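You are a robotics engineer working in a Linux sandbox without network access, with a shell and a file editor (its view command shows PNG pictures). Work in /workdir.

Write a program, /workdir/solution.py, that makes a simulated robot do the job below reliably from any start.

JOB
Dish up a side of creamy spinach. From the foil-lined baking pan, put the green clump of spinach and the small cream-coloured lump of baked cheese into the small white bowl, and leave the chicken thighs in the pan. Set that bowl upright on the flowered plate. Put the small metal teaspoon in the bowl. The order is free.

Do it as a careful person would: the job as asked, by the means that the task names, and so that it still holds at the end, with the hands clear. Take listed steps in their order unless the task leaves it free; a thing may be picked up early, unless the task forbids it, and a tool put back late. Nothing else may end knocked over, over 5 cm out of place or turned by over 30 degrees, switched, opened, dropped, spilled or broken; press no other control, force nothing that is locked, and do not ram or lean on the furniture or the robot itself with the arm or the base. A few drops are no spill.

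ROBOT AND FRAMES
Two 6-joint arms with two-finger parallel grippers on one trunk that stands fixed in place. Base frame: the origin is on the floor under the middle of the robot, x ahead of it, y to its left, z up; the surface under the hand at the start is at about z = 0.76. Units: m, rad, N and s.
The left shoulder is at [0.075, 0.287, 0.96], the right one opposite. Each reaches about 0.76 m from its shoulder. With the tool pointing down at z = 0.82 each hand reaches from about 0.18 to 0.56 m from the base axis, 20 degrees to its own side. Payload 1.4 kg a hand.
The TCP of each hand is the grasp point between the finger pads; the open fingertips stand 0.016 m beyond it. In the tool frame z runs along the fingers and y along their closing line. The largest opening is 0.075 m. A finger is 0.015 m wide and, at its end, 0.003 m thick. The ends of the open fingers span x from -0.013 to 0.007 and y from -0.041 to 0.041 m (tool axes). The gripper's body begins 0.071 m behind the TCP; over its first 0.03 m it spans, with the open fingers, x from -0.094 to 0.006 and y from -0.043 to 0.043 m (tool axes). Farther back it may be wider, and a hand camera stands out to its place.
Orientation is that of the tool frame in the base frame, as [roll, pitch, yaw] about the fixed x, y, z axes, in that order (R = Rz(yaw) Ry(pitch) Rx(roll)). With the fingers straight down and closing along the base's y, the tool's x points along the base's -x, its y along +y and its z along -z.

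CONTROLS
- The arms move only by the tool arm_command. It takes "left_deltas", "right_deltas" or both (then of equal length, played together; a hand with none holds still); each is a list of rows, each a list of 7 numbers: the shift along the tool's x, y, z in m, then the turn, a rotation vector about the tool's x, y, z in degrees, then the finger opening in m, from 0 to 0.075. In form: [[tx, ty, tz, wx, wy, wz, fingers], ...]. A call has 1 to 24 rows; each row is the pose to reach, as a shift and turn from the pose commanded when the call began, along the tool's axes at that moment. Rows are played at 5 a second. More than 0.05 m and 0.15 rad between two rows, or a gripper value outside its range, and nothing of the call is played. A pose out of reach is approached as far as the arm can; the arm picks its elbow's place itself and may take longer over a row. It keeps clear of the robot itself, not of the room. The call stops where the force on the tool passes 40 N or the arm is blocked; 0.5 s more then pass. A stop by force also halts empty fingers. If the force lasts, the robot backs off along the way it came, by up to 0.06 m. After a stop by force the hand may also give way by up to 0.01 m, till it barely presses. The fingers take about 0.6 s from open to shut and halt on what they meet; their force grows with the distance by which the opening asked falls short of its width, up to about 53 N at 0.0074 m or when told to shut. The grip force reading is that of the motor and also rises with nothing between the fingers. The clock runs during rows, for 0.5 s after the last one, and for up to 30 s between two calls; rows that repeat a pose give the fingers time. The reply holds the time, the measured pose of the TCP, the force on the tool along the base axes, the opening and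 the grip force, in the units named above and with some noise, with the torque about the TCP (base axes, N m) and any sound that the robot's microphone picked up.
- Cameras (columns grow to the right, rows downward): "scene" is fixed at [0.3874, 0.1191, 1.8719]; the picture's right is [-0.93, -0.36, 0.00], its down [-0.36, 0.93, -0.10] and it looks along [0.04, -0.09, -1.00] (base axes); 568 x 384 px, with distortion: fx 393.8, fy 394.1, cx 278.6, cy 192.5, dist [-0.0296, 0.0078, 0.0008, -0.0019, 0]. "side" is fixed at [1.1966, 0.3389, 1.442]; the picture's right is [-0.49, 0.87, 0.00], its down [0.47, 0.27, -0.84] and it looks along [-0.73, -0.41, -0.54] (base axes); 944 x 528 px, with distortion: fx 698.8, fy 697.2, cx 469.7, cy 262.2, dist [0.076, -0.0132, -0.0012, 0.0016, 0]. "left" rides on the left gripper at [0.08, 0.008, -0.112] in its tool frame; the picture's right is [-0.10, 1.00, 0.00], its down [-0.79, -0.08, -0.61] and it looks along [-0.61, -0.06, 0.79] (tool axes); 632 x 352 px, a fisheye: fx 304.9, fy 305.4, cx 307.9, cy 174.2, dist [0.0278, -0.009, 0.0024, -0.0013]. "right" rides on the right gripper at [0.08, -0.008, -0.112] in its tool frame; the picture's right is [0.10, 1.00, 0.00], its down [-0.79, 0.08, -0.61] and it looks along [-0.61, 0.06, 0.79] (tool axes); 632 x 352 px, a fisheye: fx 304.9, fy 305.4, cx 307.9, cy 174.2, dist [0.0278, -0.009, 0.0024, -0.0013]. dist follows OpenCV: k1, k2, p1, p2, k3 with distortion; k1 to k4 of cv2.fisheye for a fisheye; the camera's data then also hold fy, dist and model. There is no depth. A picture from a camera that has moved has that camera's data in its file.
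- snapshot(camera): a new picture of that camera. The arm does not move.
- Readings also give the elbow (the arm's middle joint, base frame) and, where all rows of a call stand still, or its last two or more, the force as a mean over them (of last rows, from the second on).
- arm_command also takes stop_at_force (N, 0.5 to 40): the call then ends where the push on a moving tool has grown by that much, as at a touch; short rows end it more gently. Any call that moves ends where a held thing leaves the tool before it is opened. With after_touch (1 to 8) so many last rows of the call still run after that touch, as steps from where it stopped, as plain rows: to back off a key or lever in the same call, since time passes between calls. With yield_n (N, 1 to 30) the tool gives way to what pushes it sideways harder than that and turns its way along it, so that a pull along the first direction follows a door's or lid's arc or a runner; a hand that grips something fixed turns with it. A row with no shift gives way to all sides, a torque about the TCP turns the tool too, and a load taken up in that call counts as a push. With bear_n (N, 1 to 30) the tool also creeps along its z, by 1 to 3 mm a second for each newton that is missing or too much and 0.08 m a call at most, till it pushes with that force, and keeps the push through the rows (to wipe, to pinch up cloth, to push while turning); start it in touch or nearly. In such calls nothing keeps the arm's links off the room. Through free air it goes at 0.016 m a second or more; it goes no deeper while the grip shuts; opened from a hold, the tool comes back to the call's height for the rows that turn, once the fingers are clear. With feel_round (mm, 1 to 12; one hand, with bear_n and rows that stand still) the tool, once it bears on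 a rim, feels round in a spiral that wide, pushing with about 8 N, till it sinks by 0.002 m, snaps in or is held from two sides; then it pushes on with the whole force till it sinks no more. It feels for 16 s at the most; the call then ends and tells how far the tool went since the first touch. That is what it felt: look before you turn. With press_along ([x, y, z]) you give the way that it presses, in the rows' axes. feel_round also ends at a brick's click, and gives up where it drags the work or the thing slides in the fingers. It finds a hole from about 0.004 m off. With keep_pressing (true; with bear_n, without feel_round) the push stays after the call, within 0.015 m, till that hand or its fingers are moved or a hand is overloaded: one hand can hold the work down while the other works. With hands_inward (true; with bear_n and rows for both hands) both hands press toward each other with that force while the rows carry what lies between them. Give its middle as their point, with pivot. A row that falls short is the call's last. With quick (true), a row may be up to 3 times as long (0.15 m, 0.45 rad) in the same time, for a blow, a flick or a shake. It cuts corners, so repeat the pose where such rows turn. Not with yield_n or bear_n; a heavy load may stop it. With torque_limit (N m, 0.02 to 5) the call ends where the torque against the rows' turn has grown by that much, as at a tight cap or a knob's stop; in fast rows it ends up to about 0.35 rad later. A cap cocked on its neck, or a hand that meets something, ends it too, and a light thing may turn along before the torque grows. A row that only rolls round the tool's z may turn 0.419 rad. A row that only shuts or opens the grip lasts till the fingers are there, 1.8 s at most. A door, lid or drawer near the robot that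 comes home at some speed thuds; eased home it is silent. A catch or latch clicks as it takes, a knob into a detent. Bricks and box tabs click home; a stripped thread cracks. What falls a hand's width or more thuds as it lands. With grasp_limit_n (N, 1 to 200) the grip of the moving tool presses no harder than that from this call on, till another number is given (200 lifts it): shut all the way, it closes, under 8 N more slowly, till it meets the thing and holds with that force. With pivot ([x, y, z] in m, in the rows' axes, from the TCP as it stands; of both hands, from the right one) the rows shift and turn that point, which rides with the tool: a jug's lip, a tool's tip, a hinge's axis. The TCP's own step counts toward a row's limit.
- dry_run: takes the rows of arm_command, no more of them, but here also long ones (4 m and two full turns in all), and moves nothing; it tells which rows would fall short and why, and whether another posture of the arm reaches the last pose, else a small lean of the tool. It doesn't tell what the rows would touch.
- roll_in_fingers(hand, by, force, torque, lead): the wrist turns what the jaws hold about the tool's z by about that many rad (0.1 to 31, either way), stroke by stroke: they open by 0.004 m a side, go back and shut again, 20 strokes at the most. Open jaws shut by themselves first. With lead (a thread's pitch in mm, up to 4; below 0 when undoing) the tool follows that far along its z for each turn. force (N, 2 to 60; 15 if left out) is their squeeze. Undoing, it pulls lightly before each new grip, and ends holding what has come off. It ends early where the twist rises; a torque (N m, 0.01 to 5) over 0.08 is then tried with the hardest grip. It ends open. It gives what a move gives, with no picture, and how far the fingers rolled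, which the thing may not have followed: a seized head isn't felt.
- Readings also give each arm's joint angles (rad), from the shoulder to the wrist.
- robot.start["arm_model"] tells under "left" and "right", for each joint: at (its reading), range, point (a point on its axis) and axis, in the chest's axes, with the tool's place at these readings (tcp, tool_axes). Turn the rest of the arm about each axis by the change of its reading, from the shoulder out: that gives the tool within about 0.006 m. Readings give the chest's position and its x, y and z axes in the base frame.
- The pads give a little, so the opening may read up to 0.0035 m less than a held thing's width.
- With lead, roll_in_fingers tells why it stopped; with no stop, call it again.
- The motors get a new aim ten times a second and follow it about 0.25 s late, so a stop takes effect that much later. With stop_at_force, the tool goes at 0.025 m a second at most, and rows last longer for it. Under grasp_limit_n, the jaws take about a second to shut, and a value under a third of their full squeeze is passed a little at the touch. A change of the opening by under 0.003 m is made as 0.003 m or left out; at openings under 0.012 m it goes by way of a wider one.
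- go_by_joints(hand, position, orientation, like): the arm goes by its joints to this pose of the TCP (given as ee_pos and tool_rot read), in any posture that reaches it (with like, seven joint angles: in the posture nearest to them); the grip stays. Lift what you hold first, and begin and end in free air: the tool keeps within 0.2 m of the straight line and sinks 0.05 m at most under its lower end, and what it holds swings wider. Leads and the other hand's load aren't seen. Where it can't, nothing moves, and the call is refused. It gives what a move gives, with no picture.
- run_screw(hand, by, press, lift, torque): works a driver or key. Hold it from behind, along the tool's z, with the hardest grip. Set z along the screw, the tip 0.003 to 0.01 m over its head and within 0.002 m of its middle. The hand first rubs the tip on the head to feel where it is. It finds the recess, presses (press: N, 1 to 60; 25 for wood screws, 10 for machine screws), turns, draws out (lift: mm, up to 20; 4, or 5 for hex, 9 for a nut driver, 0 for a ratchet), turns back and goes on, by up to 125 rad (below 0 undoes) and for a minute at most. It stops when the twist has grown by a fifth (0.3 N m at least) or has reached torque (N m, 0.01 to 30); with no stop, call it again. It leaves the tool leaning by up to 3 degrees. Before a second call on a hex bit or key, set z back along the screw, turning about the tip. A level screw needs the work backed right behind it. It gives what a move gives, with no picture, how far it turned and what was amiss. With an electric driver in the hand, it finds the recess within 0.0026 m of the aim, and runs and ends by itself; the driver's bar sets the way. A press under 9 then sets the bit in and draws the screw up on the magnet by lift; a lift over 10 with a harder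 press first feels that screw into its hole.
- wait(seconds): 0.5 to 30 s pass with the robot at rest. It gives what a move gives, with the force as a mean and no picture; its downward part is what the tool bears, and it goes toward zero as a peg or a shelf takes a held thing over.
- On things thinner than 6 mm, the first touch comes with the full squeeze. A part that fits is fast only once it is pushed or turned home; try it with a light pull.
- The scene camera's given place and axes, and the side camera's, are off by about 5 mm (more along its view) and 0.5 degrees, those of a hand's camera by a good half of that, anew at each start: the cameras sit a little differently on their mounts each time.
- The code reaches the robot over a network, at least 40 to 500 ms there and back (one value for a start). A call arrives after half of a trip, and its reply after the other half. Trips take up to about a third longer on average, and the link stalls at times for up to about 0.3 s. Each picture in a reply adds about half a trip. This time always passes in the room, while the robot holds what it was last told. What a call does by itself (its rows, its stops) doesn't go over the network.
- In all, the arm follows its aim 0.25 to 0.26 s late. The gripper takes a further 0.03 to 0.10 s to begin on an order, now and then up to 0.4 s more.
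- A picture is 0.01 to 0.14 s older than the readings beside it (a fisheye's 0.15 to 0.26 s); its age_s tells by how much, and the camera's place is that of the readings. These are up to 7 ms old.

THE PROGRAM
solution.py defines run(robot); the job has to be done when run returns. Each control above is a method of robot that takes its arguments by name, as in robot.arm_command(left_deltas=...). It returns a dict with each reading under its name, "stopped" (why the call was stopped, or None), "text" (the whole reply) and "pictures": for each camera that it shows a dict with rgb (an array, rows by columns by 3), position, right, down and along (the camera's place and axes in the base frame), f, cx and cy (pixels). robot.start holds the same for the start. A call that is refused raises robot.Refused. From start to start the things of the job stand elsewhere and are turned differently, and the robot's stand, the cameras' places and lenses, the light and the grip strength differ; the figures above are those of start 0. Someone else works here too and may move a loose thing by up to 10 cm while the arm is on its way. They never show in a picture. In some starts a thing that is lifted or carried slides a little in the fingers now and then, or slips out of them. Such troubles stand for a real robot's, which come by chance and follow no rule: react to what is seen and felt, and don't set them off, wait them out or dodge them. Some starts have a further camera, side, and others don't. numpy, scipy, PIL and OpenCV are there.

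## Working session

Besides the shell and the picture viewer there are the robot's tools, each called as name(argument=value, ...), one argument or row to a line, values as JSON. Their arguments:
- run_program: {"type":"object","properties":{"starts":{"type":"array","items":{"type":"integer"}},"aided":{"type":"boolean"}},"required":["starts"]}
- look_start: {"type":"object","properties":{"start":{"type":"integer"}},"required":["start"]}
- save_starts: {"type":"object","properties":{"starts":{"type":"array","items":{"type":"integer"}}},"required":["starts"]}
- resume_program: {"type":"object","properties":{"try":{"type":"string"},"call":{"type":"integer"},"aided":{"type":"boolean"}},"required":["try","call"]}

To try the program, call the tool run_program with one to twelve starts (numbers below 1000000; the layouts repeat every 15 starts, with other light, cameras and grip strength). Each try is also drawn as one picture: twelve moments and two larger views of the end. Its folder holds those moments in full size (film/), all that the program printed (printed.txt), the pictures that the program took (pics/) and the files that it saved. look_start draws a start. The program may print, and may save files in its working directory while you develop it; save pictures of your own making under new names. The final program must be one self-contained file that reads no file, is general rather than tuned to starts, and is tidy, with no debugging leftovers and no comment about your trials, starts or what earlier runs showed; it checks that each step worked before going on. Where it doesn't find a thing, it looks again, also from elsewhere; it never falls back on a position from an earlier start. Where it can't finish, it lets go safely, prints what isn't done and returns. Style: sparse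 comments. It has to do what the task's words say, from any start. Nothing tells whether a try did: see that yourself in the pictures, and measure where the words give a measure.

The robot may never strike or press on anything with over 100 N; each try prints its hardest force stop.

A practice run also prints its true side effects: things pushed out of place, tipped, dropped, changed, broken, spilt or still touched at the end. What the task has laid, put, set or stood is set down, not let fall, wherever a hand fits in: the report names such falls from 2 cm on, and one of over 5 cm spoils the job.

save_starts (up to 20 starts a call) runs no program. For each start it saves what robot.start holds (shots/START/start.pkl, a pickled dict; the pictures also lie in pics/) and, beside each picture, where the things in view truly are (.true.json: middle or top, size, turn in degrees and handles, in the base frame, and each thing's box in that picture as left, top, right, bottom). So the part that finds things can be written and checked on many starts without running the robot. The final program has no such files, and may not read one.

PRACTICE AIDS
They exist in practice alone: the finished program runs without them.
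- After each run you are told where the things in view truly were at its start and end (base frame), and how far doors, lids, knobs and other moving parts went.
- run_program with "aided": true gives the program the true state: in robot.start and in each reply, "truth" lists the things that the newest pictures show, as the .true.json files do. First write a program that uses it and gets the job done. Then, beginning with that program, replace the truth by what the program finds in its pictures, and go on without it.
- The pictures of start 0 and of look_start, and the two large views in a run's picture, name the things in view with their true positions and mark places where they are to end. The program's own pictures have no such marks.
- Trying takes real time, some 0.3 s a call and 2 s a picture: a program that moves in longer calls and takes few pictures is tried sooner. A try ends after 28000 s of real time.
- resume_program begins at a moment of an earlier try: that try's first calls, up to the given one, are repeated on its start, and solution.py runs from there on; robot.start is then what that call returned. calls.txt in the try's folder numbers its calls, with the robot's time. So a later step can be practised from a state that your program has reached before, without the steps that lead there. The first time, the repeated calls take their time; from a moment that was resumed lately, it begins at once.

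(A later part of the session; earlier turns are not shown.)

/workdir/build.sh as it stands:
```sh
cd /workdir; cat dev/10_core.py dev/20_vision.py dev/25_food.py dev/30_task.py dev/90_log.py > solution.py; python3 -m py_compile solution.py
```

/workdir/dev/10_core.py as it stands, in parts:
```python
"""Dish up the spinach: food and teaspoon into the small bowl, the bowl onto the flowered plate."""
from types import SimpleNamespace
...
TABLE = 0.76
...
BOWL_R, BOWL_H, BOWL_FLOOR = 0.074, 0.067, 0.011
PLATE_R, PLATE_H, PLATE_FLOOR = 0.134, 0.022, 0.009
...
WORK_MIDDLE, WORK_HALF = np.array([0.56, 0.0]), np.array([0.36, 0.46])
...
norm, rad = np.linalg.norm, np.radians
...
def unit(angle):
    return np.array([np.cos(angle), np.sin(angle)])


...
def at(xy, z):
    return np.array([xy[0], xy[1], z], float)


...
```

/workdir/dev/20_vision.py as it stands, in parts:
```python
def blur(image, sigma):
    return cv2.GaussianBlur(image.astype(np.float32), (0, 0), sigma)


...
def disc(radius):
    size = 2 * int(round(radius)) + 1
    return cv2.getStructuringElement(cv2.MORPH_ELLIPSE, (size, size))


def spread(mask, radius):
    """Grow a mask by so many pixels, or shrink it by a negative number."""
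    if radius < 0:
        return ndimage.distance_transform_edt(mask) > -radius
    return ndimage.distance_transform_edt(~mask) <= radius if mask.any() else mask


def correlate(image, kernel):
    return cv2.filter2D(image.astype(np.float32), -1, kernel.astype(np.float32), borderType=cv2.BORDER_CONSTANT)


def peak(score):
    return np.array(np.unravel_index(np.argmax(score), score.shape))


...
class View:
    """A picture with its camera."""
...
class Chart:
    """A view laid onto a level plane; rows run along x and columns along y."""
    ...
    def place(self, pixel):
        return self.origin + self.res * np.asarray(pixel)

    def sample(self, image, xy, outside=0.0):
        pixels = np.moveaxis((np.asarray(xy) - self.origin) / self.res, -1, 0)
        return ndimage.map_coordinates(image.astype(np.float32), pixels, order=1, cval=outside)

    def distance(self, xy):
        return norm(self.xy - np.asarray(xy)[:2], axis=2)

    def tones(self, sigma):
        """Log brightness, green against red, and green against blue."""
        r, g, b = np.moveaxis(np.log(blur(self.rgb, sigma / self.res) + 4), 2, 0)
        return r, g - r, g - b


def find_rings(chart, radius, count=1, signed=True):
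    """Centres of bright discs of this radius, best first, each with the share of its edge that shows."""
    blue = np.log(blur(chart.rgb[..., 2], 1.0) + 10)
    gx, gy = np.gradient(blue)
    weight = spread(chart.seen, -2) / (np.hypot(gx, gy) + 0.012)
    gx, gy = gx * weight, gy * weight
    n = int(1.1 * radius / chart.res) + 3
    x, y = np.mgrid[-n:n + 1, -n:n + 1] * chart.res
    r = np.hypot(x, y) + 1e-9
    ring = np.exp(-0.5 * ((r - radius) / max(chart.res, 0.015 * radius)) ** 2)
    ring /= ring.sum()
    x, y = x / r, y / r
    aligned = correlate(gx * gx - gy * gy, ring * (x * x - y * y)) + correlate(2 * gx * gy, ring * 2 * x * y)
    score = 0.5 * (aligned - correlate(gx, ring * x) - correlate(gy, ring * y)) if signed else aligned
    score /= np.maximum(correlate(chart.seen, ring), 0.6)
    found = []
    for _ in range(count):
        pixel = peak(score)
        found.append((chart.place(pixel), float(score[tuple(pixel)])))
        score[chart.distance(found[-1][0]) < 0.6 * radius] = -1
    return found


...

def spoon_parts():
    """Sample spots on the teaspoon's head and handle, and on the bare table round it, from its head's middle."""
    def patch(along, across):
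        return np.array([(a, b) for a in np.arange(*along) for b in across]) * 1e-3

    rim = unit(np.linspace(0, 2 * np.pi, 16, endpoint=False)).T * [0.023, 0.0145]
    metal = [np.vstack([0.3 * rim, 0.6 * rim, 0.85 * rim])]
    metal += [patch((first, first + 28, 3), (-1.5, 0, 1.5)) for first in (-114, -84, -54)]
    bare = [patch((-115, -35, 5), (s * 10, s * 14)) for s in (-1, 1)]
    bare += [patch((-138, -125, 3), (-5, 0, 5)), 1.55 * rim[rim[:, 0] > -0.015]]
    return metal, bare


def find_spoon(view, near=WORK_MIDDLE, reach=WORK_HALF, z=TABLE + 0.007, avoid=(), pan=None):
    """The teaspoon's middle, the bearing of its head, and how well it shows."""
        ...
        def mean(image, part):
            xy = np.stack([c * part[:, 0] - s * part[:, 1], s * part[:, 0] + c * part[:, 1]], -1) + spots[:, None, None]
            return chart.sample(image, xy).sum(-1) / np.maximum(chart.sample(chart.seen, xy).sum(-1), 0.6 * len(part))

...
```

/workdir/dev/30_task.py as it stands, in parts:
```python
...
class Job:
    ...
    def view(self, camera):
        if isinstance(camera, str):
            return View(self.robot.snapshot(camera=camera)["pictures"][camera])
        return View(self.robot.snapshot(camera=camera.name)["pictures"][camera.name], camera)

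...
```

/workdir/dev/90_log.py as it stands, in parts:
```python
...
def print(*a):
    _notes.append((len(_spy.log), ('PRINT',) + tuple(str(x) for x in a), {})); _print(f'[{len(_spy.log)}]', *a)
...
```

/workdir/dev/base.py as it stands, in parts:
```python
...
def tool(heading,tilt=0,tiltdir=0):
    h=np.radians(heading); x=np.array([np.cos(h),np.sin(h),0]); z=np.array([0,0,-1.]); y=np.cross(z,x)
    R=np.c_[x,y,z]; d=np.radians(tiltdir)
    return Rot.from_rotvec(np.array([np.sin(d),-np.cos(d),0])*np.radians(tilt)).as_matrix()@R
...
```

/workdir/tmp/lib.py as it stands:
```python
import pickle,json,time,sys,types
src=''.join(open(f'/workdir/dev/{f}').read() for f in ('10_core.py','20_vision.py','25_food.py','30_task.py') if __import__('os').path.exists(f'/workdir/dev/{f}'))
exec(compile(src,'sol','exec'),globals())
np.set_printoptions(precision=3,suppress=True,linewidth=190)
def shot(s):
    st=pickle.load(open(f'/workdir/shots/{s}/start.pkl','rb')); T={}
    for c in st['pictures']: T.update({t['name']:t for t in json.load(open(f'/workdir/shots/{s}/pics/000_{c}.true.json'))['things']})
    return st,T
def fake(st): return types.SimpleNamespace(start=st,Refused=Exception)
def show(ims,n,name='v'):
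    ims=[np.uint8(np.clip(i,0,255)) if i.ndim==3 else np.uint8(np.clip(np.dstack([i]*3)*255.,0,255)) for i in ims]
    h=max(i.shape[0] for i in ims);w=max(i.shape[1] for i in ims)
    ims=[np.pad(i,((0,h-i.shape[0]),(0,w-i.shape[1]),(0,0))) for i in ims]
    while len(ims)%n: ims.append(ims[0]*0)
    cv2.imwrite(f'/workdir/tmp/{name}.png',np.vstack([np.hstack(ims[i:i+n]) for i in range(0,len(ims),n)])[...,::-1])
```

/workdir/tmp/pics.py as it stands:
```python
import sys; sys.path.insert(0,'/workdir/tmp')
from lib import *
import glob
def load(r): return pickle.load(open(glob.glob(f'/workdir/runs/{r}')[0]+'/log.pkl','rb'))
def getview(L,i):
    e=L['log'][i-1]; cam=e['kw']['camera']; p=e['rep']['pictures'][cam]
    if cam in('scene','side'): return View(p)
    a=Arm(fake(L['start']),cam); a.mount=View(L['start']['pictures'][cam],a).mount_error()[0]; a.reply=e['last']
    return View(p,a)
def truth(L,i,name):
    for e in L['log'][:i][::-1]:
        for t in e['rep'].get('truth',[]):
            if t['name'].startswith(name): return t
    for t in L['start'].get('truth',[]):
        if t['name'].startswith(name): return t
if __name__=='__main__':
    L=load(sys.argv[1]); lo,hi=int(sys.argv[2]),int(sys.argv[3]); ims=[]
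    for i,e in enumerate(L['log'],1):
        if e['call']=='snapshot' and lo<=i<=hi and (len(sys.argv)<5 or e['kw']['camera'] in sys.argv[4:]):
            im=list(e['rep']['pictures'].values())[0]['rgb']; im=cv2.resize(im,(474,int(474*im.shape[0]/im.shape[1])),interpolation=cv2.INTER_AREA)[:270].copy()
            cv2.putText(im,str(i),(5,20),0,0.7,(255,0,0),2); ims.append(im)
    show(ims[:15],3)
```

View /workdir/tmp/v.png

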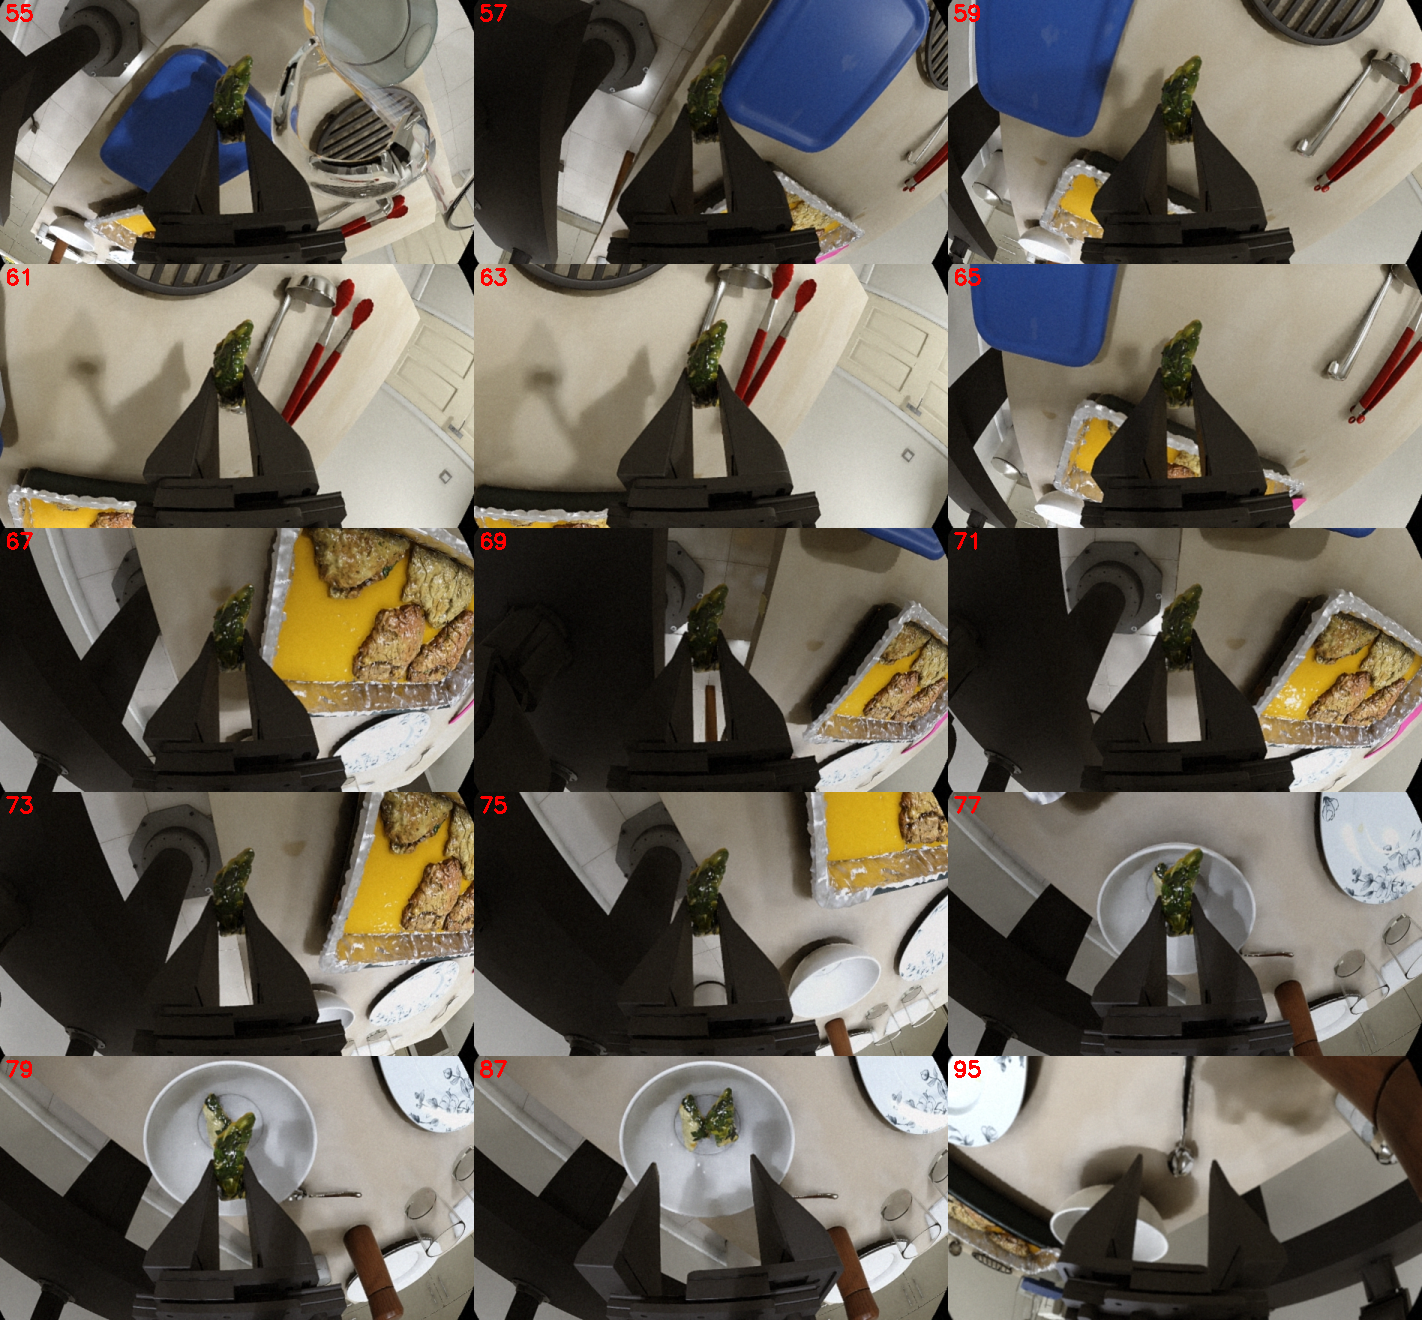

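```bash
cd /workdir; cat > tmp/moves.py <<'E'
import sys; sys.path.insert(0,'/workdir/tmp')
from pics import *
for r in sorted(glob.glob('/workdir/runs/'+sys.argv[1]+'*')):
  L=load(r.split('/')[-1]); print('==',r)
  for name in sys.argv[2:]:
    last=None
    for i,e in enumerate(L['log'],1):
        for t in e['rep'].get('truth',[]):
            if t['name'].startswith(name):
                c=np.array(t['centre'])
                if last is None or norm(c-last)>0.003:
                    print(' ',name,i,e['call'][:4],c,t.get('yaw'),t.get('tilt'),'L',e['last']['left_ee_pos'],'R',e['last']['right_ee_pos']); last=c
E
python3 tmp/moves.py 006 teaspoon; cat > tmp/e5.py <<'E'
import sys; sys.path.insert(0,'/workdir/tmp')
from pics import *
def rings(view,near,reach,z,tb):
    chart = Chart(view, near, np.add(reach, BOWL_R + 0.01), z, 0.002)
    light, green, yellow = chart.tones(0.002); blue=light+green-yellow
    out=[]
    for centre, score in find_rings(chart, BOWL_R, 3):
        d=chart.distance(centre)
        wall = chart.seen & (np.abs(d - 0.8 * BOWL_R) < 0.008); rim=chart.seen&(np.abs(d-BOWL_R+0.003)<0.003); out_=chart.seen & (np.abs(d - 1.15 * BOWL_R) < 0.006)
        if not wall.any() or not out_.any() or not rim.any(): continue
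        out.append(('T' if norm(centre-tb)<0.025 else 'f')+f"{score:.2f} b{np.median(blue[rim])-np.median(blue[out_]):.2f} y{np.median(yellow[wall])-np.median(yellow[out_]):.2f} s{np.subtract(*np.percentile(light[wall],[80,20])):.2f}")
    return ' | '.join(out)
if __name__=='__main__':
  for s in range(20):
    st,T=shot(s)
    for c in('scene','side'):
        if c in st['pictures']: print(s,c,rings(View(st['pictures'][c]),WORK_MIDDLE,WORK_HALF,TABLE+BOWL_H,T['small bowl']['centre'][:2]))
  for r in('006*',):
    L=load(r)
    for i,e in enumerate(L['log'],1):
        if e['call']=='snapshot':
            v=getview(L,i); tb=np.array(truth(L,i,'small bowl')['centre'][:2])
            print(i,e['kw']['camera'],rings(v,*((WORK_MIDDLE,WORK_HALF) if v.arm is None else (v.tcp[:2],0.13)),TABLE+BOWL_H,tb))
E
python3 tmp/e5.py
```

```text
== /workdir/runs/006_start0
  teaspoon 1 go_b [ 0.41  -0.205  0.767] 129.0 0 L [0.259, 0.0886, 1.0196] R [0.2566, -0.0943, 1.0197]
  teaspoon 96 arm_ [ 0.359 -0.21   0.767] 132.0 5 L [0.288, 0.4719, 1.0183] R [0.4173, -0.2157, 0.8204]
0 scene T0.48 b0.36 y-0.07 s0.98 | f0.40 b0.14 y-0.26 s0.50 | f0.38 b1.61 y-0.12 s0.13
0 side T0.66 b0.60 y-0.09 s0.19 | f0.40 b0.17 y-0.57 s0.18 | f0.36 b0.07 y-0.72 s0.90
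1 scene T0.69 b0.47 y-0.07 s0.16 | f0.39 b0.15 y-0.60 s0.22 | f0.36 b0.52 y-0.03 s0.04
1 side T0.71 b0.59 y-0.08 s0.31 | f0.38 b0.18 y-0.02 s0.06 | f0.37 b0.09 y-0.56 s0.28
2 scene T0.61 b0.50 y-0.09 s0.38 | f0.40 b0.01 y-0.00 s0.06 | f0.36 b0.26 y-0.02 s0.06
2 side T0.74 b0.56 y-0.08 s0.18 | f0.44 b0.72 y-0.02 s0.08 | f0.35 b0.08 y-0.02 s0.28
3 scene T0.61 b0.31 y-0.07 s0.41 | f0.39 b0.21 y-0.47 s0.63 | f0.38 b1.09 y-0.11 s0.62
3 side T0.70 b0.39 y-0.08 s0.15 | f0.40 b0.09 y-0.00 s0.01 | f0.34 b0.02 y0.01 s0.04
4 scene T0.65 b0.36 y-0.09 s0.37 | f0.42 b0.40 y-0.01 s0.37 | f0.40 b0.16 y-0.34 s0.80
4 side T0.75 b0.50 y-0.08 s0.14 | f0.39 b0.20 y-0.00 s0.01 | f0.36 b0.11 y-0.73 s0.53
5 scene T0.73 b0.46 y-0.10 s0.22 | f0.45 b0.54 y-0.05 s0.26 | f0.34 b0.03 y0.00 s0.06
5 side T0.59 b0.32 y-0.07 s0.34 | f0.41 b0.90 y-0.20 s0.40 | f0.37 b0.05 y-0.88 s0.24
6 scene T0.64 b0.33 y-0.09 s0.37 | f0.44 b0.41 y-0.40 s0.69 | f0.44 b0.75 y-0.05 s0.90
6 side T0.66 b0.51 y-0.10 s0.24 | f0.37 b0.03 y0.00 s0.05 | f0.37 b0.28 y-0.02 s0.02
7 scene T0.62 b0.38 y-0.09 s0.38 | f0.41 b0.45 y-0.07 s0.03 | f0.32 b0.75 y-0.23 s0.28
7 side T0.67 b0.56 y-0.08 s0.20 | f0.44 b0.86 y-0.09 s0.08 | f0.35 b0.33 y-0.03 s0.10
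8 scene T0.74 b0.41 y-0.12 s0.30 | f0.41 b0.32 y-0.13 s0.58 | f0.36 b0.22 y-0.60 s0.52
8 side T0.69 b0.54 y-0.11 s0.23 | f0.42 b0.09 y-0.51 s0.18 | f0.33 b0.02 y0.00 s0.05
9 scene T0.62 b0.84 y-0.10 s0.32 | f0.41 b0.62 y-0.68 s0.46 | f0.31 b0.03 y0.00 s0.03
9 side T0.80 b0.89 y-0.13 s0.30 | f0.46 b0.16 y-0.63 s0.42 | f0.33 b0.02 y0.01 s0.03
10 scene T0.73 b0.47 y-0.10 s0.22 | f0.37 b0.23 y-0.90 s0.23 | f0.36 b0.02 y0.00 s0.06
10 side T0.65 b0.44 y-0.08 s0.21 | f0.38 b0.21 y-0.81 s0.36 | f0.36 b0.16 y-0.03 s0.13
11 scene T0.71 b0.39 y-0.11 s0.14 | f0.33 b0.11 y-0.03 s0.02 | f0.33 b0.03 y0.00 s0.05
11 side T0.75 b0.63 y-0.13 s0.25 | f0.42 b0.02 y0.00 s0.04 | f0.39 b0.30 y-0.03 s0.01
12 scene T0.76 b0.52 y-0.14 s0.13 | f0.38 b0.04 y0.00 s0.06 | f0.36 b0.10 y-0.66 s0.32
12 side T0.67 b0.57 y-0.13 s0.26 | f0.45 b0.04 y-0.54 s0.43 | f0.34 b0.02 y0.00 s0.06
13 scene T0.67 b0.38 y-0.11 s0.36 | f0.50 b0.33 y-0.52 s0.54 | f0.40 b0.68 y-0.10 s0.87
13 side T0.64 b0.35 y-0.09 s0.17 | f0.41 b0.20 y-0.07 s1.39 | f0.35 b0.46 y-0.77 s0.08
14 scene T0.74 b0.35 y-0.10 s0.30 | f0.39 b0.04 y0.00 s0.05 | f0.38 b0.15 y-0.22 s0.57
14 side T0.71 b0.49 y-0.09 s0.30 | f0.39 b0.37 y-0.06 s0.26 | f0.38 b0.59 y-0.04 s0.00
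15 scene T0.78 b0.59 y-0.13 s0.22 | f0.40 b0.01 y-0.02 s0.31 | f0.39 b0.02 y0.01 s0.05
15 side T0.63 b0.48 y-0.07 s0.26 | f0.38 b0.55 y-0.01 s0.02 | f0.38 b0.02 y0.01 s0.04
16 scene T0.43 b0.41 y-0.06 s1.08 | f0.39 b0.20 y-0.61 s0.27 | f0.36 b0.37 y-0.06 s0.07
16 side T0.62 b1.00 y-0.17 s0.29 | f0.42 b0.63 y-0.25 s0.66 | f0.40 b0.21 y-0.44 s0.31
17 scene T0.54 b0.40 y-0.07 s0.66 | f0.41 b0.19 y-0.61 s0.26 | f0.37 b0.12 y-0.02 s0.15
17 side T0.60 b0.32 y-0.08 s0.11 | f0.36 b0.17 y-0.03 s0.12 | f0.35 b0.19 y-0.63 s0.18
18 scene T0.68 b0.32 y-0.08 s0.33 | f0.38 b0.47 y-0.01 s0.15 | f0.36 b0.19 y-0.02 s0.03
18 side T0.48 b0.26 y-0.01 s0.24 | f0.38 b0.18 y-0.34 s0.21 | f0.35 b0.12 y-0.02 s0.53
19 scene T0.72 b0.36 y-0.08 s0.24 | f0.34 b0.19 y-0.07 s0.44 | f0.32 b0.10 y-0.51 s0.48
19 side T0.67 b0.46 y-0.06 s0.36 | f0.43 b0.12 y-0.33 s0.24 | f0.37 b0.45 y-0.00 s0.02
5 scene T0.69 b0.40 y-0.10 s0.30 | f0.40 b0.10 y-0.26 s0.51 | f0.38 b0.21 y-0.02 s0.22
6 scene T0.69 b0.39 y-0.09 s0.30 | f0.40 b0.14 y-0.25 s0.52 | f0.38 b0.21 y-0.02 s0.22
9 left f0.30 b0.62 y-0.10 s0.21 | f0.24 b0.10 y0.09 s0.62 | f0.22 b0.41 y-0.29 s0.17
11 left f0.31 b0.69 y-0.46 s0.37 | f0.30 b0.57 y-0.24 s0.28 | f0.23 b0.51 y-0.17 s0.27
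13 left f0.32 b0.55 y-0.20 s0.24 | f0.30 b0.83 y-0.47 s0.52 | f0.28 b0.33 y-0.04 s0.27
19 left f0.27 b0.28 y-0.00 s0.06 | f0.21 b0.11 y-0.32 s0.28 | f0.20 b0.65 y-0.20 s0.54
26 left T0.40 b0.19 y-0.07 s0.24 | f0.34 b0.65 y-0.05 s0.11 | f0.31 b0.03 y0.01 s0.11
34 left T0.34 b0.09 y-0.06 s0.23 | f0.34 b1.93 y-0.09 s0.11 | f0.31 b0.43 y-0.09 s0.10
35 scene f0.40 b0.21 y-0.03 s0.22 | f0.39 b0.09 y-0.25 s0.50 | f0.34 b0.22 y-0.02 s0.03
37 left f0.27 b0.02 y0.01 s0.13 | f0.26 b-0.26 y0.18 s0.31 | f0.26 b-0.06 y-0.01 s0.11
39 left f0.27 b0.27 y-0.04 s0.40 | f0.26 b0.61 y-0.19 s0.29 | f0.25 b0.40 y-0.21 s0.18
41 left f0.28 b-0.10 y0.18 s0.45 | f0.27 b0.07 y-0.06 s0.62 | f0.22 b0.50 y-0.33 s0.22
46 left f0.23 b0.19 y0.06 s0.84 | f0.22 b0.61 y0.20 s0.18 | f0.21 b0.78 y-0.36 s0.19
53 left f0.28 b0.09 y0.11 s0.43 | f0.28 b0.04 y-0.01 s0.88 | f0.27 b0.13 y-0.54 s0.50
55 left f0.41 b1.48 y-0.19 s0.12 | f0.27 b0.28 y-0.02 s1.75 | f0.25 b0.29 y-0.00 s1.45
57 left f0.33 b0.08 y0.06 s0.13 | f0.28 b1.47 y-0.17 s0.25 | f0.27 b1.68 y-0.15 s2.10
59 left f0.31 b0.04 y-0.02 s0.12 | f0.29 b1.03 y-0.04 s0.24 | f0.28 b0.09 y-0.09 s0.93
61 left f0.32 b0.35 y-0.03 s0.32 | f0.27 b0.26 y-0.04 s0.74 | f0.25 b-0.03 y-0.01 s1.64
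63 left f0.31 b0.27 y-0.02 s1.69 | f0.27 b0.24 y-0.02 s0.79 | f0.27 b0.06 y0.00 s0.08
65 left f0.35 b0.82 y-0.06 s0.22 | f0.31 b0.13 y-0.77 s0.10 | f0.31 b0.03 y-0.01 s0.08
67 left f0.38 b1.74 y-0.20 s2.01 | f0.32 b1.98 y-0.13 s0.11 | f0.28 b1.73 y-0.14 s0.45
69 left f0.29 b0.55 y-0.13 s0.41 | f0.25 b0.18 y-0.01 s0.86 | f0.25 b0.32 y-0.13 s0.36
71 left f0.37 b0.66 y-0.11 s0.36 | f0.34 b0.55 y-0.01 s0.85 | f0.33 b0.68 y-0.08 s0.56
73 left f0.39 b0.90 y-0.08 s0.13 | f0.25 b0.50 y-0.26 s0.24 | f0.25 b0.12 y0.39 s0.40
75 left f0.34 b0.42 y-0.08 s0.18 | f0.29 b0.77 y-0.09 s0.22 | f0.28 b1.54 y-0.12 s1.61
77 left T0.38 b0.14 y-0.04 s0.25 | f0.35 b0.39 y-0.10 s0.16 | f0.34 b0.05 y-0.00 s0.14
79 left f0.35 b1.87 y-0.07 s0.11 | T0.32 b0.17 y-0.06 s0.23 | f0.31 b0.44 y-0.10 s0.10
87 left f0.34 b1.86 y-0.08 s0.11 | f0.31 b0.43 y-0.09 s0.09 | T0.31 b-0.02 y-0.05 s0.33
91 scene T0.62 b0.36 y-0.09 s0.42 | f0.40 b0.10 y-0.24 s0.51 | f0.38 b0.22 y-0.03 s0.23
95 right T0.53 b0.49 y-0.11 s0.53 | f0.39 b0.93 y-0.07 s0.19 | f0.37 b0.35 y-0.04 s0.21
97 right f0.39 b0.30 y-0.04 s0.22 | T0.32 b1.94 y-0.19 s0.09 | f0.29 b0.21 y-0.02 s0.10
104 right f0.38 b0.97 y-0.10 s0.76 | f0.34 b0.26 y-0.04 s0.39 | T0.31 b0.10 y-0.07 s0.47
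106 right f0.31 b0.04 y0.15 s0.43 | f0.31 b0.73 y-0.14 s0.44 | f0.28 b1.00 y-0.19 s0.15
109 right T0.47 b0.31 y-0.08 s0.69 | f0.36 b0.31 y-0.07 s0.28 | f0.32 b0.38 y-0.20 s0.46
111 right T0.42 b0.14 y-0.07 s0.46 | f0.39 b0.90 y-0.11 s0.72 | f0.30 b0.68 y0.01 s0.59
112 scene f0.40 b0.14 y-0.27 s0.51 | f0.38 b0.24 y-0.02 s0.22 | f0.36 b0.04 y-0.04 s0.70
115 right f0.33 b0.27 y-0.02 s0.30 | f0.31 b0.06 y-0.00 s0.18 | T0.29 b0.49 y-0.12 s0.05
```

```bash
cd /workdir; python3 - <<'E'
s=open('dev/20_vision.py').read()
a=s.index('def find_rings'); b=s.index('def spoon_parts')
new='''def ring_guesses(chart, radius, count):
    """Likely centres of bright discs of this radius."""
    gx, gy = np.gradient(np.log(blur(chart.rgb[..., 2], 1.0) + 10))
    weight = spread(chart.seen, -2) / (np.hypot(gx, gy) + 0.03)
    gx, gy = gx * weight, gy * weight
    n = int(1.15 * radius / chart.res) + 3
    x, y = np.mgrid[-n:n + 1, -n:n + 1] * chart.res
    r = np.hypot(x, y) + 1e-9
    ring = np.exp(-0.5 * ((r - radius) / 0.003) ** 2)
    x, y = x / r, y / r
    score = correlate(gx * gx - gy * gy, ring * (x * x - y * y)) + correlate(2 * gx * gy, ring * 2 * x * y)
    score -= correlate(gx, ring * x) + correlate(gy, ring * y)
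    score /= np.maximum(correlate(chart.seen, ring), 0.6 * ring.sum())
    guesses = []
    for _ in range(count):
        guesses.append(chart.place(peak(score)))
        score[chart.distance(guesses[-1]) < 0.3 * radius] = -1
    return guesses


def fit_ring(view, centre, radius, z):
    """The middle of a rim of known radius and the share of it that shows; a hand's camera also tells its height."""
    chart = Chart(view, centre, radius + 0.03, z, 0.001)
    gx, gy = np.gradient(np.log(blur(chart.rgb[..., 2], 1.0) + 10))
    seen = spread(chart.seen, -2)
    ways = unit(np.linspace(0, 2 * np.pi, 90, endpoint=False)).T
    best, sizes = np.r_[centre[:2], radius], [1, 1, 0.3 if view.arm is None else 1]
    for step, n in ((0.002, 4), (0.0008, 2), (0.0003, 2)):
        circles = best + step * np.mgrid[-n:n + 1, -n:n + 1, -n:n + 1].reshape(3, -1).T * sizes
        spots = circles[:, None, :2] + circles[:, None, 2:] * ways
        x, y, shown = (chart.sample(image, spots) for image in (gx, gy, seen))
        fall = np.maximum(-x * ways[:, 0] - y * ways[:, 1] - 2 * np.abs(x * ways[:, 1] - y * ways[:, 0]), 0) * shown
        count = np.maximum(shown.sum(axis=1), 0.6 * len(ways))
        pick = np.argmax((fall / (fall + 0.03)).sum(axis=1) / count)
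        best, share = circles[pick], (fall[pick] > 0.012).sum() / count[pick]
    if view.arm is None:
        return at(best, z), share
    return view.pos + (at(best, z) - view.pos) * radius / best[2], share


def find_bowl(view, near=WORK_MIDDLE, reach=WORK_HALF, z=TABLE + BOWL_H):
    chart = Chart(view, near, np.add(reach, BOWL_R + 0.01), z, 0.002)
    light, _, yellow = chart.tones(0.002)
    best, top = None, 0.5
    for guess in ring_guesses(chart, BOWL_R, 5):
        centre, share = fit_ring(view, guess, BOWL_R, z)
        wall = chart.seen & (np.abs(chart.distance(guess) - 0.8 * BOWL_R) < 0.008)
        if share > top and np.median(light[wall]) > np.percentile(light[chart.seen], 75) - 0.7 and np.median(yellow[wall]) < 0.3:
            best, top = centre, share
    return best


def find_plate(view, near=WORK_MIDDLE, reach=WORK_HALF):
    """The plate whose border carries a dark pattern."""
    chart = Chart(view, near, np.add(reach, PLATE_R + 0.01), TABLE + PLATE_H, 0.0025)
    marks = cv2.morphologyEx(chart.tones(0.001)[0], cv2.MORPH_BLACKHAT, disc(4)) > 0.1
    best, top = None, 0.45
    for guess in ring_guesses(chart, PLATE_R, 4):
        centre, share = fit_ring(view, guess, PLATE_R, chart.z)
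        border = chart.seen & (np.abs(chart.distance(guess) - 0.8 * PLATE_R) < 0.014)
        if share > top and marks[border].mean() > 0.12:
            best, top = centre[:2], share
    return best


'''
open('dev/20_vision.py','w').write(s[:a]+new+s[b:])
E
cat > tmp/e5.py <<'E'
import sys; sys.path.insert(0,'/workdir/tmp')
from pics import *
def rings(view,near,reach,z,tb,R=BOWL_R):
    chart = Chart(view, near, np.add(reach, R + 0.01), z, 0.002)
    T,F=[],[0]
    for k,g in enumerate(ring_guesses(chart,R,5)):
        c,sh=fit_ring(view,g,R,z)
        if norm(c[:2]-tb)<0.025: T.append(f"T{k}:{sh:.2f}"+(f" z{c[2]:.3f}" if view.arm else ''))
        else: F.append(sh)
    return ' '.join(T[:1])+f' f{max(F):.2f}'
if __name__=='__main__':
  if len(sys.argv)<2:
   for s in range(20):
    st,T=shot(s); t=time.time()
    print(s,*[c+' '+rings(View(st['pictures'][c]),WORK_MIDDLE,WORK_HALF,TABLE+BOWL_H,T['small bowl']['centre'][:2])+' P '+rings(View(st['pictures'][c]),WORK_MIDDLE,WORK_HALF,TABLE+PLATE_H,T['flowered plate']['centre'][:2],PLATE_R)+' |' for c in('scene','side')],round(time.time()-t,1))
  for r in sys.argv[1:] or ('006*',):
    L=load(r); out=[]
    for i,e in enumerate(L['log'],1):
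        if e['call']=='snapshot':
            v=getview(L,i); tb=np.array(truth(L,i,'small bowl')['centre'][:2])
            out.append(f"{i}{e['kw']['camera'][0]} "+rings(v,*((WORK_MIDDLE,WORK_HALF) if v.arm is None else (v.tcp[:2],0.13)),TABLE+BOWL_H,tb))
    print(' | '.join(out))
E
python3 tmp/e5.py
```

```text
0 scene T1:0.66 f0.44 P T0:0.99 f0.63 | side T0:1.00 f0.43 P T0:0.87 f0.62 | 1.5
1 scene T0:0.99 f0.41 P T0:0.93 f0.73 | side T0:0.98 f0.32 P T1:0.99 f0.58 | 1.5
2 scene T0:0.80 f0.32 P T0:0.99 f0.58 | side T0:0.98 f0.38 P T1:0.94 f0.69 | 1.5
3 scene T0:1.00 f0.36 P T0:1.00 f0.78 | side T0:1.00 f0.41 P T1:0.94 f0.59 | 1.5
4 scene T0:1.00 f0.52 P T0:0.97 f0.62 | side T0:0.99 f0.28 P T1:0.91 f0.62 | 1.4
5 scene T0:1.00 f0.56 P T0:0.97 f0.50 | side T0:1.00 f0.43 P T0:1.00 f0.34 | 1.5
6 scene T0:1.00 f0.36 P T0:0.98 f0.48 | side T0:1.00 f0.42 P T1:0.98 f0.52 | 1.4
7 scene T0:1.00 f0.43 P T0:0.94 f0.34 | side T0:1.00 f0.26 P T0:0.98 f0.49 | 1.4
8 scene T0:1.00 f0.42 P T0:1.00 f0.46 | side T0:0.99 f0.31 P T0:0.97 f0.64 | 1.3
9 scene T0:0.88 f0.41 P T0:0.98 f0.32 | side T0:1.00 f0.43 P T0:0.98 f0.54 | 1.3
10 scene T0:0.99 f0.44 P T0:0.94 f0.43 | side T0:1.00 f0.28 P T0:0.96 f0.62 | 1.3
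11 scene T0:1.00 f0.34 P T0:0.97 f0.54 | side T0:0.99 f0.39 P T1:0.96 f0.66 | 1.3
12 scene T0:1.00 f0.43 P T0:0.97 f0.58 | side T0:0.99 f0.32 P T0:0.98 f0.63 | 1.3
13 scene T0:1.00 f0.44 P T0:0.98 f0.24 | side T0:1.00 f0.35 P T0:0.99 f0.57 | 1.3
14 scene T0:1.00 f0.40 P T0:0.97 f0.54 | side T0:0.99 f0.41 P T0:0.98 f0.59 | 1.3
15 scene T0:1.00 f0.53 P T0:0.96 f0.50 | side T0:0.98 f0.32 P T1:0.94 f0.71 | 1.3
16 scene T1:0.66 f0.44 P T0:0.96 f0.67 | side T0:0.89 f0.56 P T0:1.00 f0.44 | 1.4
17 scene T0:0.77 f0.48 P T0:0.98 f0.51 | side T0:0.96 f0.36 P T1:0.95 f0.68 | 1.6
18 scene T0:0.99 f0.42 P T0:0.96 f0.53 | side T0:0.79 f0.36 P T1:0.60 f0.68 | 1.5
19 scene T0:0.99 f0.36 P T0:0.92 f0.47 | side T0:1.00 f0.34 P T1:0.93 f0.66 | 1.5
5s T0:1.00 f0.43 | 6s T0:1.00 f0.46 | 9l  f0.45 | 11l  f0.46 | 13l  f0.39 | 19l  f0.37 | 26l T1:0.88 z0.833 f0.44 | 34l T2:1.03 z0.834 f0.43 | 35s  f0.45 | 37l  f0.47 | 39l  f0.39 | 41l  f0.51 | 46l  f0.43 | 53l  f0.32 | 55l  f0.41 | 57l  f0.30 | 59l  f0.35 | 61l  f0.34 | 63l  f0.39 | 65l  f0.40 | 67l  f0.46 | 69l  f0.43 | 71l  f0.45 | 73l  f0.44 | 75l  f0.38 | 77l T2:0.97 z0.833 f0.48 | 79l  f0.43 | 87l T4:1.00 z0.833 f0.43 | 91s T0:1.00 f0.44 | 95r T0:0.74 z0.831 f0.42 | 97r T2:0.50 z0.817 f0.44 | 104r  f0.51 | 106r  f0.44 | 109r T0:0.90 z0.834 f0.44 | 111r T1:0.86 z0.832 f0.46 | 112s  f0.49 | 115r T2:0.74 z0.830 f0.39
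```

```bash
cd /workdir; python3 - <<'E'
s=open('dev/20_vision.py').read()
a=s.index('def ring_guesses'); b=s.index('def fit_ring')
new='''def ring_guesses(chart, radius, count):
    """Likely centres of bright discs of this radius: each edge votes for the spot that it faces."""
    slope = np.array(np.gradient(np.log(blur(chart.rgb[..., 2], 1.0) + 10)))
    steep = norm(slope, axis=0) + 1e-9
    pixels, ways = np.indices(steep.shape), slope / steep
    crest = np.all([steep >= ndimage.map_coordinates(steep, pixels + s * ways, order=1) for s in (-1, 1)], axis=0)
    edge = crest & (steep > 0.02) & spread(chart.seen, -2)
    votes = sum(np.histogram2d(*(pixels + size * radius / chart.res * ways)[:, edge] + 0.5,
                               [np.arange(n + 1) for n in steep.shape])[0] for size in (0.96, 1, 1.04))
    votes = blur(votes, 1.5) - blur(votes, 6)
    guesses = []
    for _ in range(count):
        guesses.append(chart.place(peak(votes)))
        votes[chart.distance(guesses[-1]) < 0.3 * radius] = -np.inf
    return guesses


'''
s=s[:a]+new+s[b:]
s=s.replace("best, top = None, 0.5\n","best, top = None, 0.63\n")
open('dev/20_vision.py','w').write(s)
E
python3 tmp/e5.py
```

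```text
0 scene T0:0.66 f0.57 P T0:0.99 f0.63 | side T0:1.00 f0.34 P T0:0.87 f0.66 | 1.1
1 scene T0:0.99 f0.40 P T0:0.93 f0.72 | side T0:0.98 f0.40 P T0:0.99 f0.58 | 1.1
2 scene T0:0.80 f0.47 P T0:0.99 f0.63 | side T0:0.98 f0.47 P T0:0.94 f0.69 | 1.1
3 scene T0:1.00 f0.69 P T0:1.00 f0.78 | side T0:1.00 f0.64 P T0:0.94 f0.54 | 1.1
4 scene T0:1.00 f0.42 P T0:0.97 f0.62 | side T0:0.99 f0.22 P T0:0.91 f0.64 | 1.1
5 scene T0:1.00 f0.56 P T0:0.97 f0.50 | side T0:1.00 f0.50 P T0:1.00 f0.30 | 1.1
6 scene T0:1.00 f0.49 P T0:0.98 f0.48 | side T0:1.00 f0.56 P T0:0.98 f0.52 | 1.1
7 scene T0:1.00 f0.42 P T0:0.94 f0.32 | side T0:1.00 f0.24 P T0:0.98 f0.26 | 1.1
8 scene T0:1.00 f0.59 P T0:1.00 f0.46 | side T0:0.99 f0.41 P T0:0.97 f0.68 | 1.1
9 scene T0:0.88 f0.53 P T0:0.98 f0.39 | side T0:1.00 f0.53 P T0:0.98 f0.54 | 1.0
10 scene T0:0.99 f0.62 P T0:0.94 f0.43 | side T0:1.00 f0.72 P T0:0.96 f0.62 | 1.0
11 scene T0:1.00 f0.67 P T0:0.97 f0.54 | side T0:0.99 f0.71 P T0:0.96 f0.66 | 1.0
12 scene T0:1.00 f0.64 P T0:0.97 f0.64 | side T0:0.99 f0.54 P T0:0.98 f0.63 | 1.4
13 scene T0:1.00 f0.62 P T0:0.98 f0.36 | side T0:1.00 f0.24 P T0:0.99 f0.49 | 1.3
14 scene T0:1.00 f0.54 P T0:0.97 f0.54 | side T0:0.99 f0.38 P T0:0.98 f0.59 | 1.3
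15 scene T0:1.00 f0.80 P T0:0.96 f0.50 | side T0:0.98 f0.61 P T0:0.94 f0.71 | 1.4
16 scene T0:0.66 f0.57 P T0:0.96 f0.67 | side T0:0.89 f0.44 P T0:1.00 f0.44 | 1.4
17 scene T0:0.77 f0.54 P T0:0.98 f0.51 | side T0:0.96 f0.43 P T0:0.95 f0.68 | 1.4
18 scene T0:0.99 f0.47 P T0:0.96 f0.53 | side T0:0.79 f0.32 P T0:0.60 f0.69 | 1.4
19 scene T0:0.99 f0.39 P T0:0.92 f0.47 | side T0:1.00 f0.34 P T0:0.93 f0.62 | 1.3
5s T0:1.00 f0.56 | 6s T0:1.00 f0.56 | 9l  f0.39 | 11l  f0.36 | 13l  f0.37 | 19l  f0.37 | 26l T0:0.88 z0.833 f0.44 | 34l T0:1.03 z0.834 f0.43 | 35s T2:0.52 f0.56 | 37l  f0.47 | 39l  f0.37 | 41l  f0.37 | 46l  f0.35 | 53l  f0.35 | 55l  f0.36 | 57l  f0.33 | 59l  f0.37 | 61l  f0.33 | 63l  f0.35 | 65l  f0.46 | 67l  f0.35 | 69l  f0.37 | 71l  f0.45 | 73l  f0.37 | 75l T4:0.27 z0.801 f0.29 | 77l T0:0.97 z0.833 f0.48 | 79l T0:1.01 z0.833 f0.43 | 87l T0:1.00 z0.833 f0.39 | 91s T0:1.00 f0.52 | 95r T0:0.74 z0.831 f0.41 | 97r T1:0.50 z0.817 f0.35 | 104r T0:0.84 z0.832 f0.41 | 106r  f0.44 | 109r T0:0.90 z0.834 f0.41 | 111r T0:0.86 z0.832 f0.46 | 112s T2:0.57 f0.58 | 115r T0:0.74 z0.830 f0.50
```

```bash
cd /workdir; cat > tmp/e6.py <<'E'
import sys; sys.path.insert(0,'/workdir/tmp')
from pics import *
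import lib
src2=lib.src.replace("(fall[pick] > 0.012).sum() / count[pick]","np.array([(fall[pick] > t).sum() / count[pick] for t in (0.012,0.02,0.03,0.045)])")
exec(src2,globals())
def rings(view,near,reach,z,tb,R=BOWL_R):
    chart = Chart(view, near, np.add(reach, R + 0.01), z, 0.002)
    out=[]
    for k,g in enumerate(ring_guesses(chart,R,4)):
        c,sh=fit_ring(view,g,R,z)
        if sh[0]>0.58: out.append(('T' if norm(c[:2]-tb)<0.025 else 'f'+str(np.round(c[:2],2)))+str(np.round(sh,2)))
    return ' '.join(out)
for s in range(20):
    st,T=shot(s)
    print(s,T['flowered plate']['centre'][:2],*[rings(View(st['pictures'][c]),WORK_MIDDLE,WORK_HALF,TABLE+BOWL_H,T['small bowl']['centre'][:2])+' |' for c in('scene','side')])
for r in ('005*','006*',):
    L=load(r); out=[]
    for i,e in enumerate(L['log'],1):
        if e['call']=='snapshot':
            v=getview(L,i); tb=np.array(truth(L,i,'small bowl')['centre'][:2])
            o=rings(v,*((WORK_MIDDLE,WORK_HALF) if v.arm is None else (v.tcp[:2],0.13)),TABLE+BOWL_H,tb)
            if o: out.append(f"{i}{e['kw']['camera'][0]} "+o)
    print(' | '.join(out))
E
python3 tmp/e6.py
```

```text
0 [0.683, -0.128] T[0.66 0.63 0.63 0.53] | T[1. 1. 1. 1.] |
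1 [0.619, -0.103] T[0.99 0.99 0.98 0.9 ] | T[0.98 0.98 0.9  0.79] |
2 [0.712, -0.114] T[0.8  0.77 0.77 0.76] | T[0.98 0.96 0.91 0.56] |
3 [0.717, -0.129] T[1.   1.   1.   0.97] f[ 0.43 -0.53][0.69 0.54 0.39 0.04] | T[1. 1. 1. 1.] f[ 0.74 -0.11][0.64 0.48 0.24 0.07] |
4 [0.716, -0.138] T[1.   0.99 0.92 0.69] | T[0.99 0.99 0.92 0.69] |
5 [0.669, -0.103] T[1. 1. 1. 1.] | T[1.   1.   1.   0.99] |
6 [0.669, -0.103] T[1.  1.  1.  0.9] | T[1. 1. 1. 1.] |
7 [0.769, -0.17] T[1.   0.99 0.96 0.76] | T[1.   1.   1.   0.98] |
8 [0.669, -0.053] T[1.   1.   1.   0.94] f[ 0.67 -0.05][0.59 0.44 0.38 0.22] | T[0.99 0.99 0.97 0.94] |
9 [0.659, -0.117] T[0.88 0.88 0.86 0.71] | T[1.   1.   1.   0.99] |
10 [0.703, -0.07] T[0.99 0.99 0.96 0.88] f[ 0.68 -0.05][0.62 0.42 0.34 0.14] | T[1.   0.98 0.94 0.9 ] f[ 0.73 -0.03][0.72 0.42 0.27 0.07] |
11 [0.738, -0.113] T[1.   1.   1.   0.94] f[ 0.73 -0.1 ][0.67 0.5  0.36 0.13] | T[0.99 0.99 0.98 0.96] f[ 0.76 -0.12][0.71 0.47 0.34 0.11] |
12 [0.669, -0.053] T[1.   1.   1.   0.99] f[ 0.66 -0.04][0.64 0.42 0.32 0.16] | T[0.99 0.97 0.97 0.92] |
13 [0.705, -0.073] T[1.   1.   0.97 0.92] f[ 0.69 -0.09][0.62 0.56 0.43 0.13] | T[1.   1.   0.99 0.97] |
14 [0.73, -0.158] T[1.   1.   1.   0.91] | T[0.99 0.99 0.97 0.92] |
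15 [0.683, -0.128] T[1. 1. 1. 1.] f[ 0.68 -0.11][0.8  0.54 0.41 0.23] | T[0.98 0.98 0.97 0.84] f[ 0.7  -0.15][0.61 0.37 0.22 0.03] |
16 [0.619, -0.103] T[0.66 0.64 0.61 0.54] | T[0.89 0.87 0.86 0.82] |
17 [0.712, -0.114] T[0.77 0.76 0.73 0.71] | T[0.96 0.92 0.84 0.54] |
18 [0.717, -0.129] T[0.99 0.93 0.82 0.58] | T[0.79 0.64 0.54 0.43] |
19 [0.716, -0.138] T[0.99 0.96 0.9  0.72] | T[1.   1.   0.99 0.93] |
3s T[0.79 0.78 0.78 0.68] | 20s T[1.   1.   0.99 0.94] | 22l T[0.99 0.99 0.99 0.95] T[0.63 0.46 0.36 0.23] | 24l T[1.   1.   0.98 0.86] T[0.59 0.54 0.48 0.2 ] | 26l T[1.   0.98 0.94 0.87] T[1.   0.98 0.96 0.89] | 28l T[1.01 0.98 0.98 0.96] | 29s T[0.69 0.68 0.68 0.58] | 30s T[0.69 0.68 0.68 0.59] | 46s T[1.   1.   1.   0.93] | 48l T[1.   0.99 0.99 0.97] | 50l T[0.98 0.96 0.94 0.91] T[0.74 0.68 0.63 0.44] | 52l T[0.94 0.94 0.94 0.87] | 54l T[0.98 0.97 0.95 0.94] | 55s T[0.62 0.62 0.58 0.48] | 58s T[1.   1.   1.   0.93] | 65r f[ 0.54 -0.13][0.61 0.54 0.33 0.31] | 67r f[ 0.54 -0.13][0.61 0.48 0.37 0.31] | 70s T[1.   1.   1.   0.93] | 71s T[1.   1.   1.   0.92] f[ 0.68 -0.12][0.59 0.49 0.33 0.18] | 73r T[0.87 0.85 0.81 0.57] | 75r f[ 0.53 -0.07][0.81 0.67 0.43 0.35] T[0.61 0.59 0.52 0.43] | 76s f[ 0.68 -0.12][0.59 0.48 0.31 0.18] | 78r f[ 0.52 -0.07][0.91 0.69 0.59 0.46] T[0.63 0.61 0.59 0.44] | 80r T[0.72 0.7  0.7  0.56] | 85r T[1.03 1.03 0.87 0.61] | 87r T[0.99 0.94 0.88 0.82] | 89r T[0.8  0.76 0.75 0.75] f[ 0.5  -0.09][0.67 0.41 0.33 0.26] | 91r T[0.64 0.62 0.59 0.59] | 92s T[0.89 0.86 0.82 0.64] f[ 0.68 -0.12][0.59 0.48 0.29 0.18] | 95s T[0.87 0.84 0.71 0.53] | 110r T[0.6  0.45 0.42 0.29]
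5s T[1.   0.99 0.99 0.9 ] | 6s T[1.   0.99 0.99 0.89] | 26l T[0.88 0.87 0.87 0.87] | 34l T[1.03 1.03 1.01 0.93] | 77l T[0.97 0.94 0.91 0.86] | 79l T[1.01 1.   1.   0.98] T[0.61 0.58 0.48 0.35] | 87l T[1.   1.   0.94 0.92] T[0.61 0.55 0.39 0.2 ] | 91s T[1.   0.99 0.99 0.88] | 95r T[0.74 0.74 0.74 0.72] | 104r T[0.84 0.84 0.84 0.75] | 109r T[0.9  0.87 0.87 0.83] | 111r T[0.86 0.84 0.83 0.77] | 115r T[0.74 0.74 0.74 0.74]
```

```bash
cd /workdir; python3 tmp/pics.py '006*' 91 116; python3 - <<'E'
import sys; sys.path.insert(0,'/workdir/tmp')
from pics import *
L=load('006*')
for i in (91,95,97,112,115):
    v=getview(L,i); t=truth(L,i,'teaspoon')
    print(i,t['centre'],t['yaw'],find_spoon(v) if v.arm is None else (find_spoon(v,np.array(t['centre'][:2]),0.03),v.tcp,v.tool[:,0],v.tool[:,2]))
E
```

```text
91 [0.41, -0.205, 0.767] 129.0 (array([ 0.414, -0.198]), np.float64(2.234021442552742), 0.8077666759490967)
95 [0.41, -0.205, 0.767] 129.0 ((array([ 0.413, -0.212]), np.float64(2.2689280275926285), 0.9157127737998962), array([ 0.427, -0.218,  0.854]), array([ 0.602, -0.771, -0.208]), array([-0.133,  0.161, -0.978]))
97 [0.359, -0.21, 0.767] 132.0 (None, array([ 0.417, -0.216,  0.82 ]), array([ 0.629, -0.769, -0.11 ]), array([-0.128,  0.037, -0.991]))
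112 [0.359, -0.21, 0.767] 132.0 (array([ 0.562, -0.142]), np.float64(1.7802358370342162), 0.5769945383071899)
115 [0.359, -0.21, 0.767] 132.0 ((array([ 0.363, -0.22 ]), np.float64(2.3736477827122884), 0.7405368089675903), array([ 0.566, -0.165,  0.856]), array([ 0.214, -0.971, -0.107]), array([ 0.043,  0.119, -0.992]))
```

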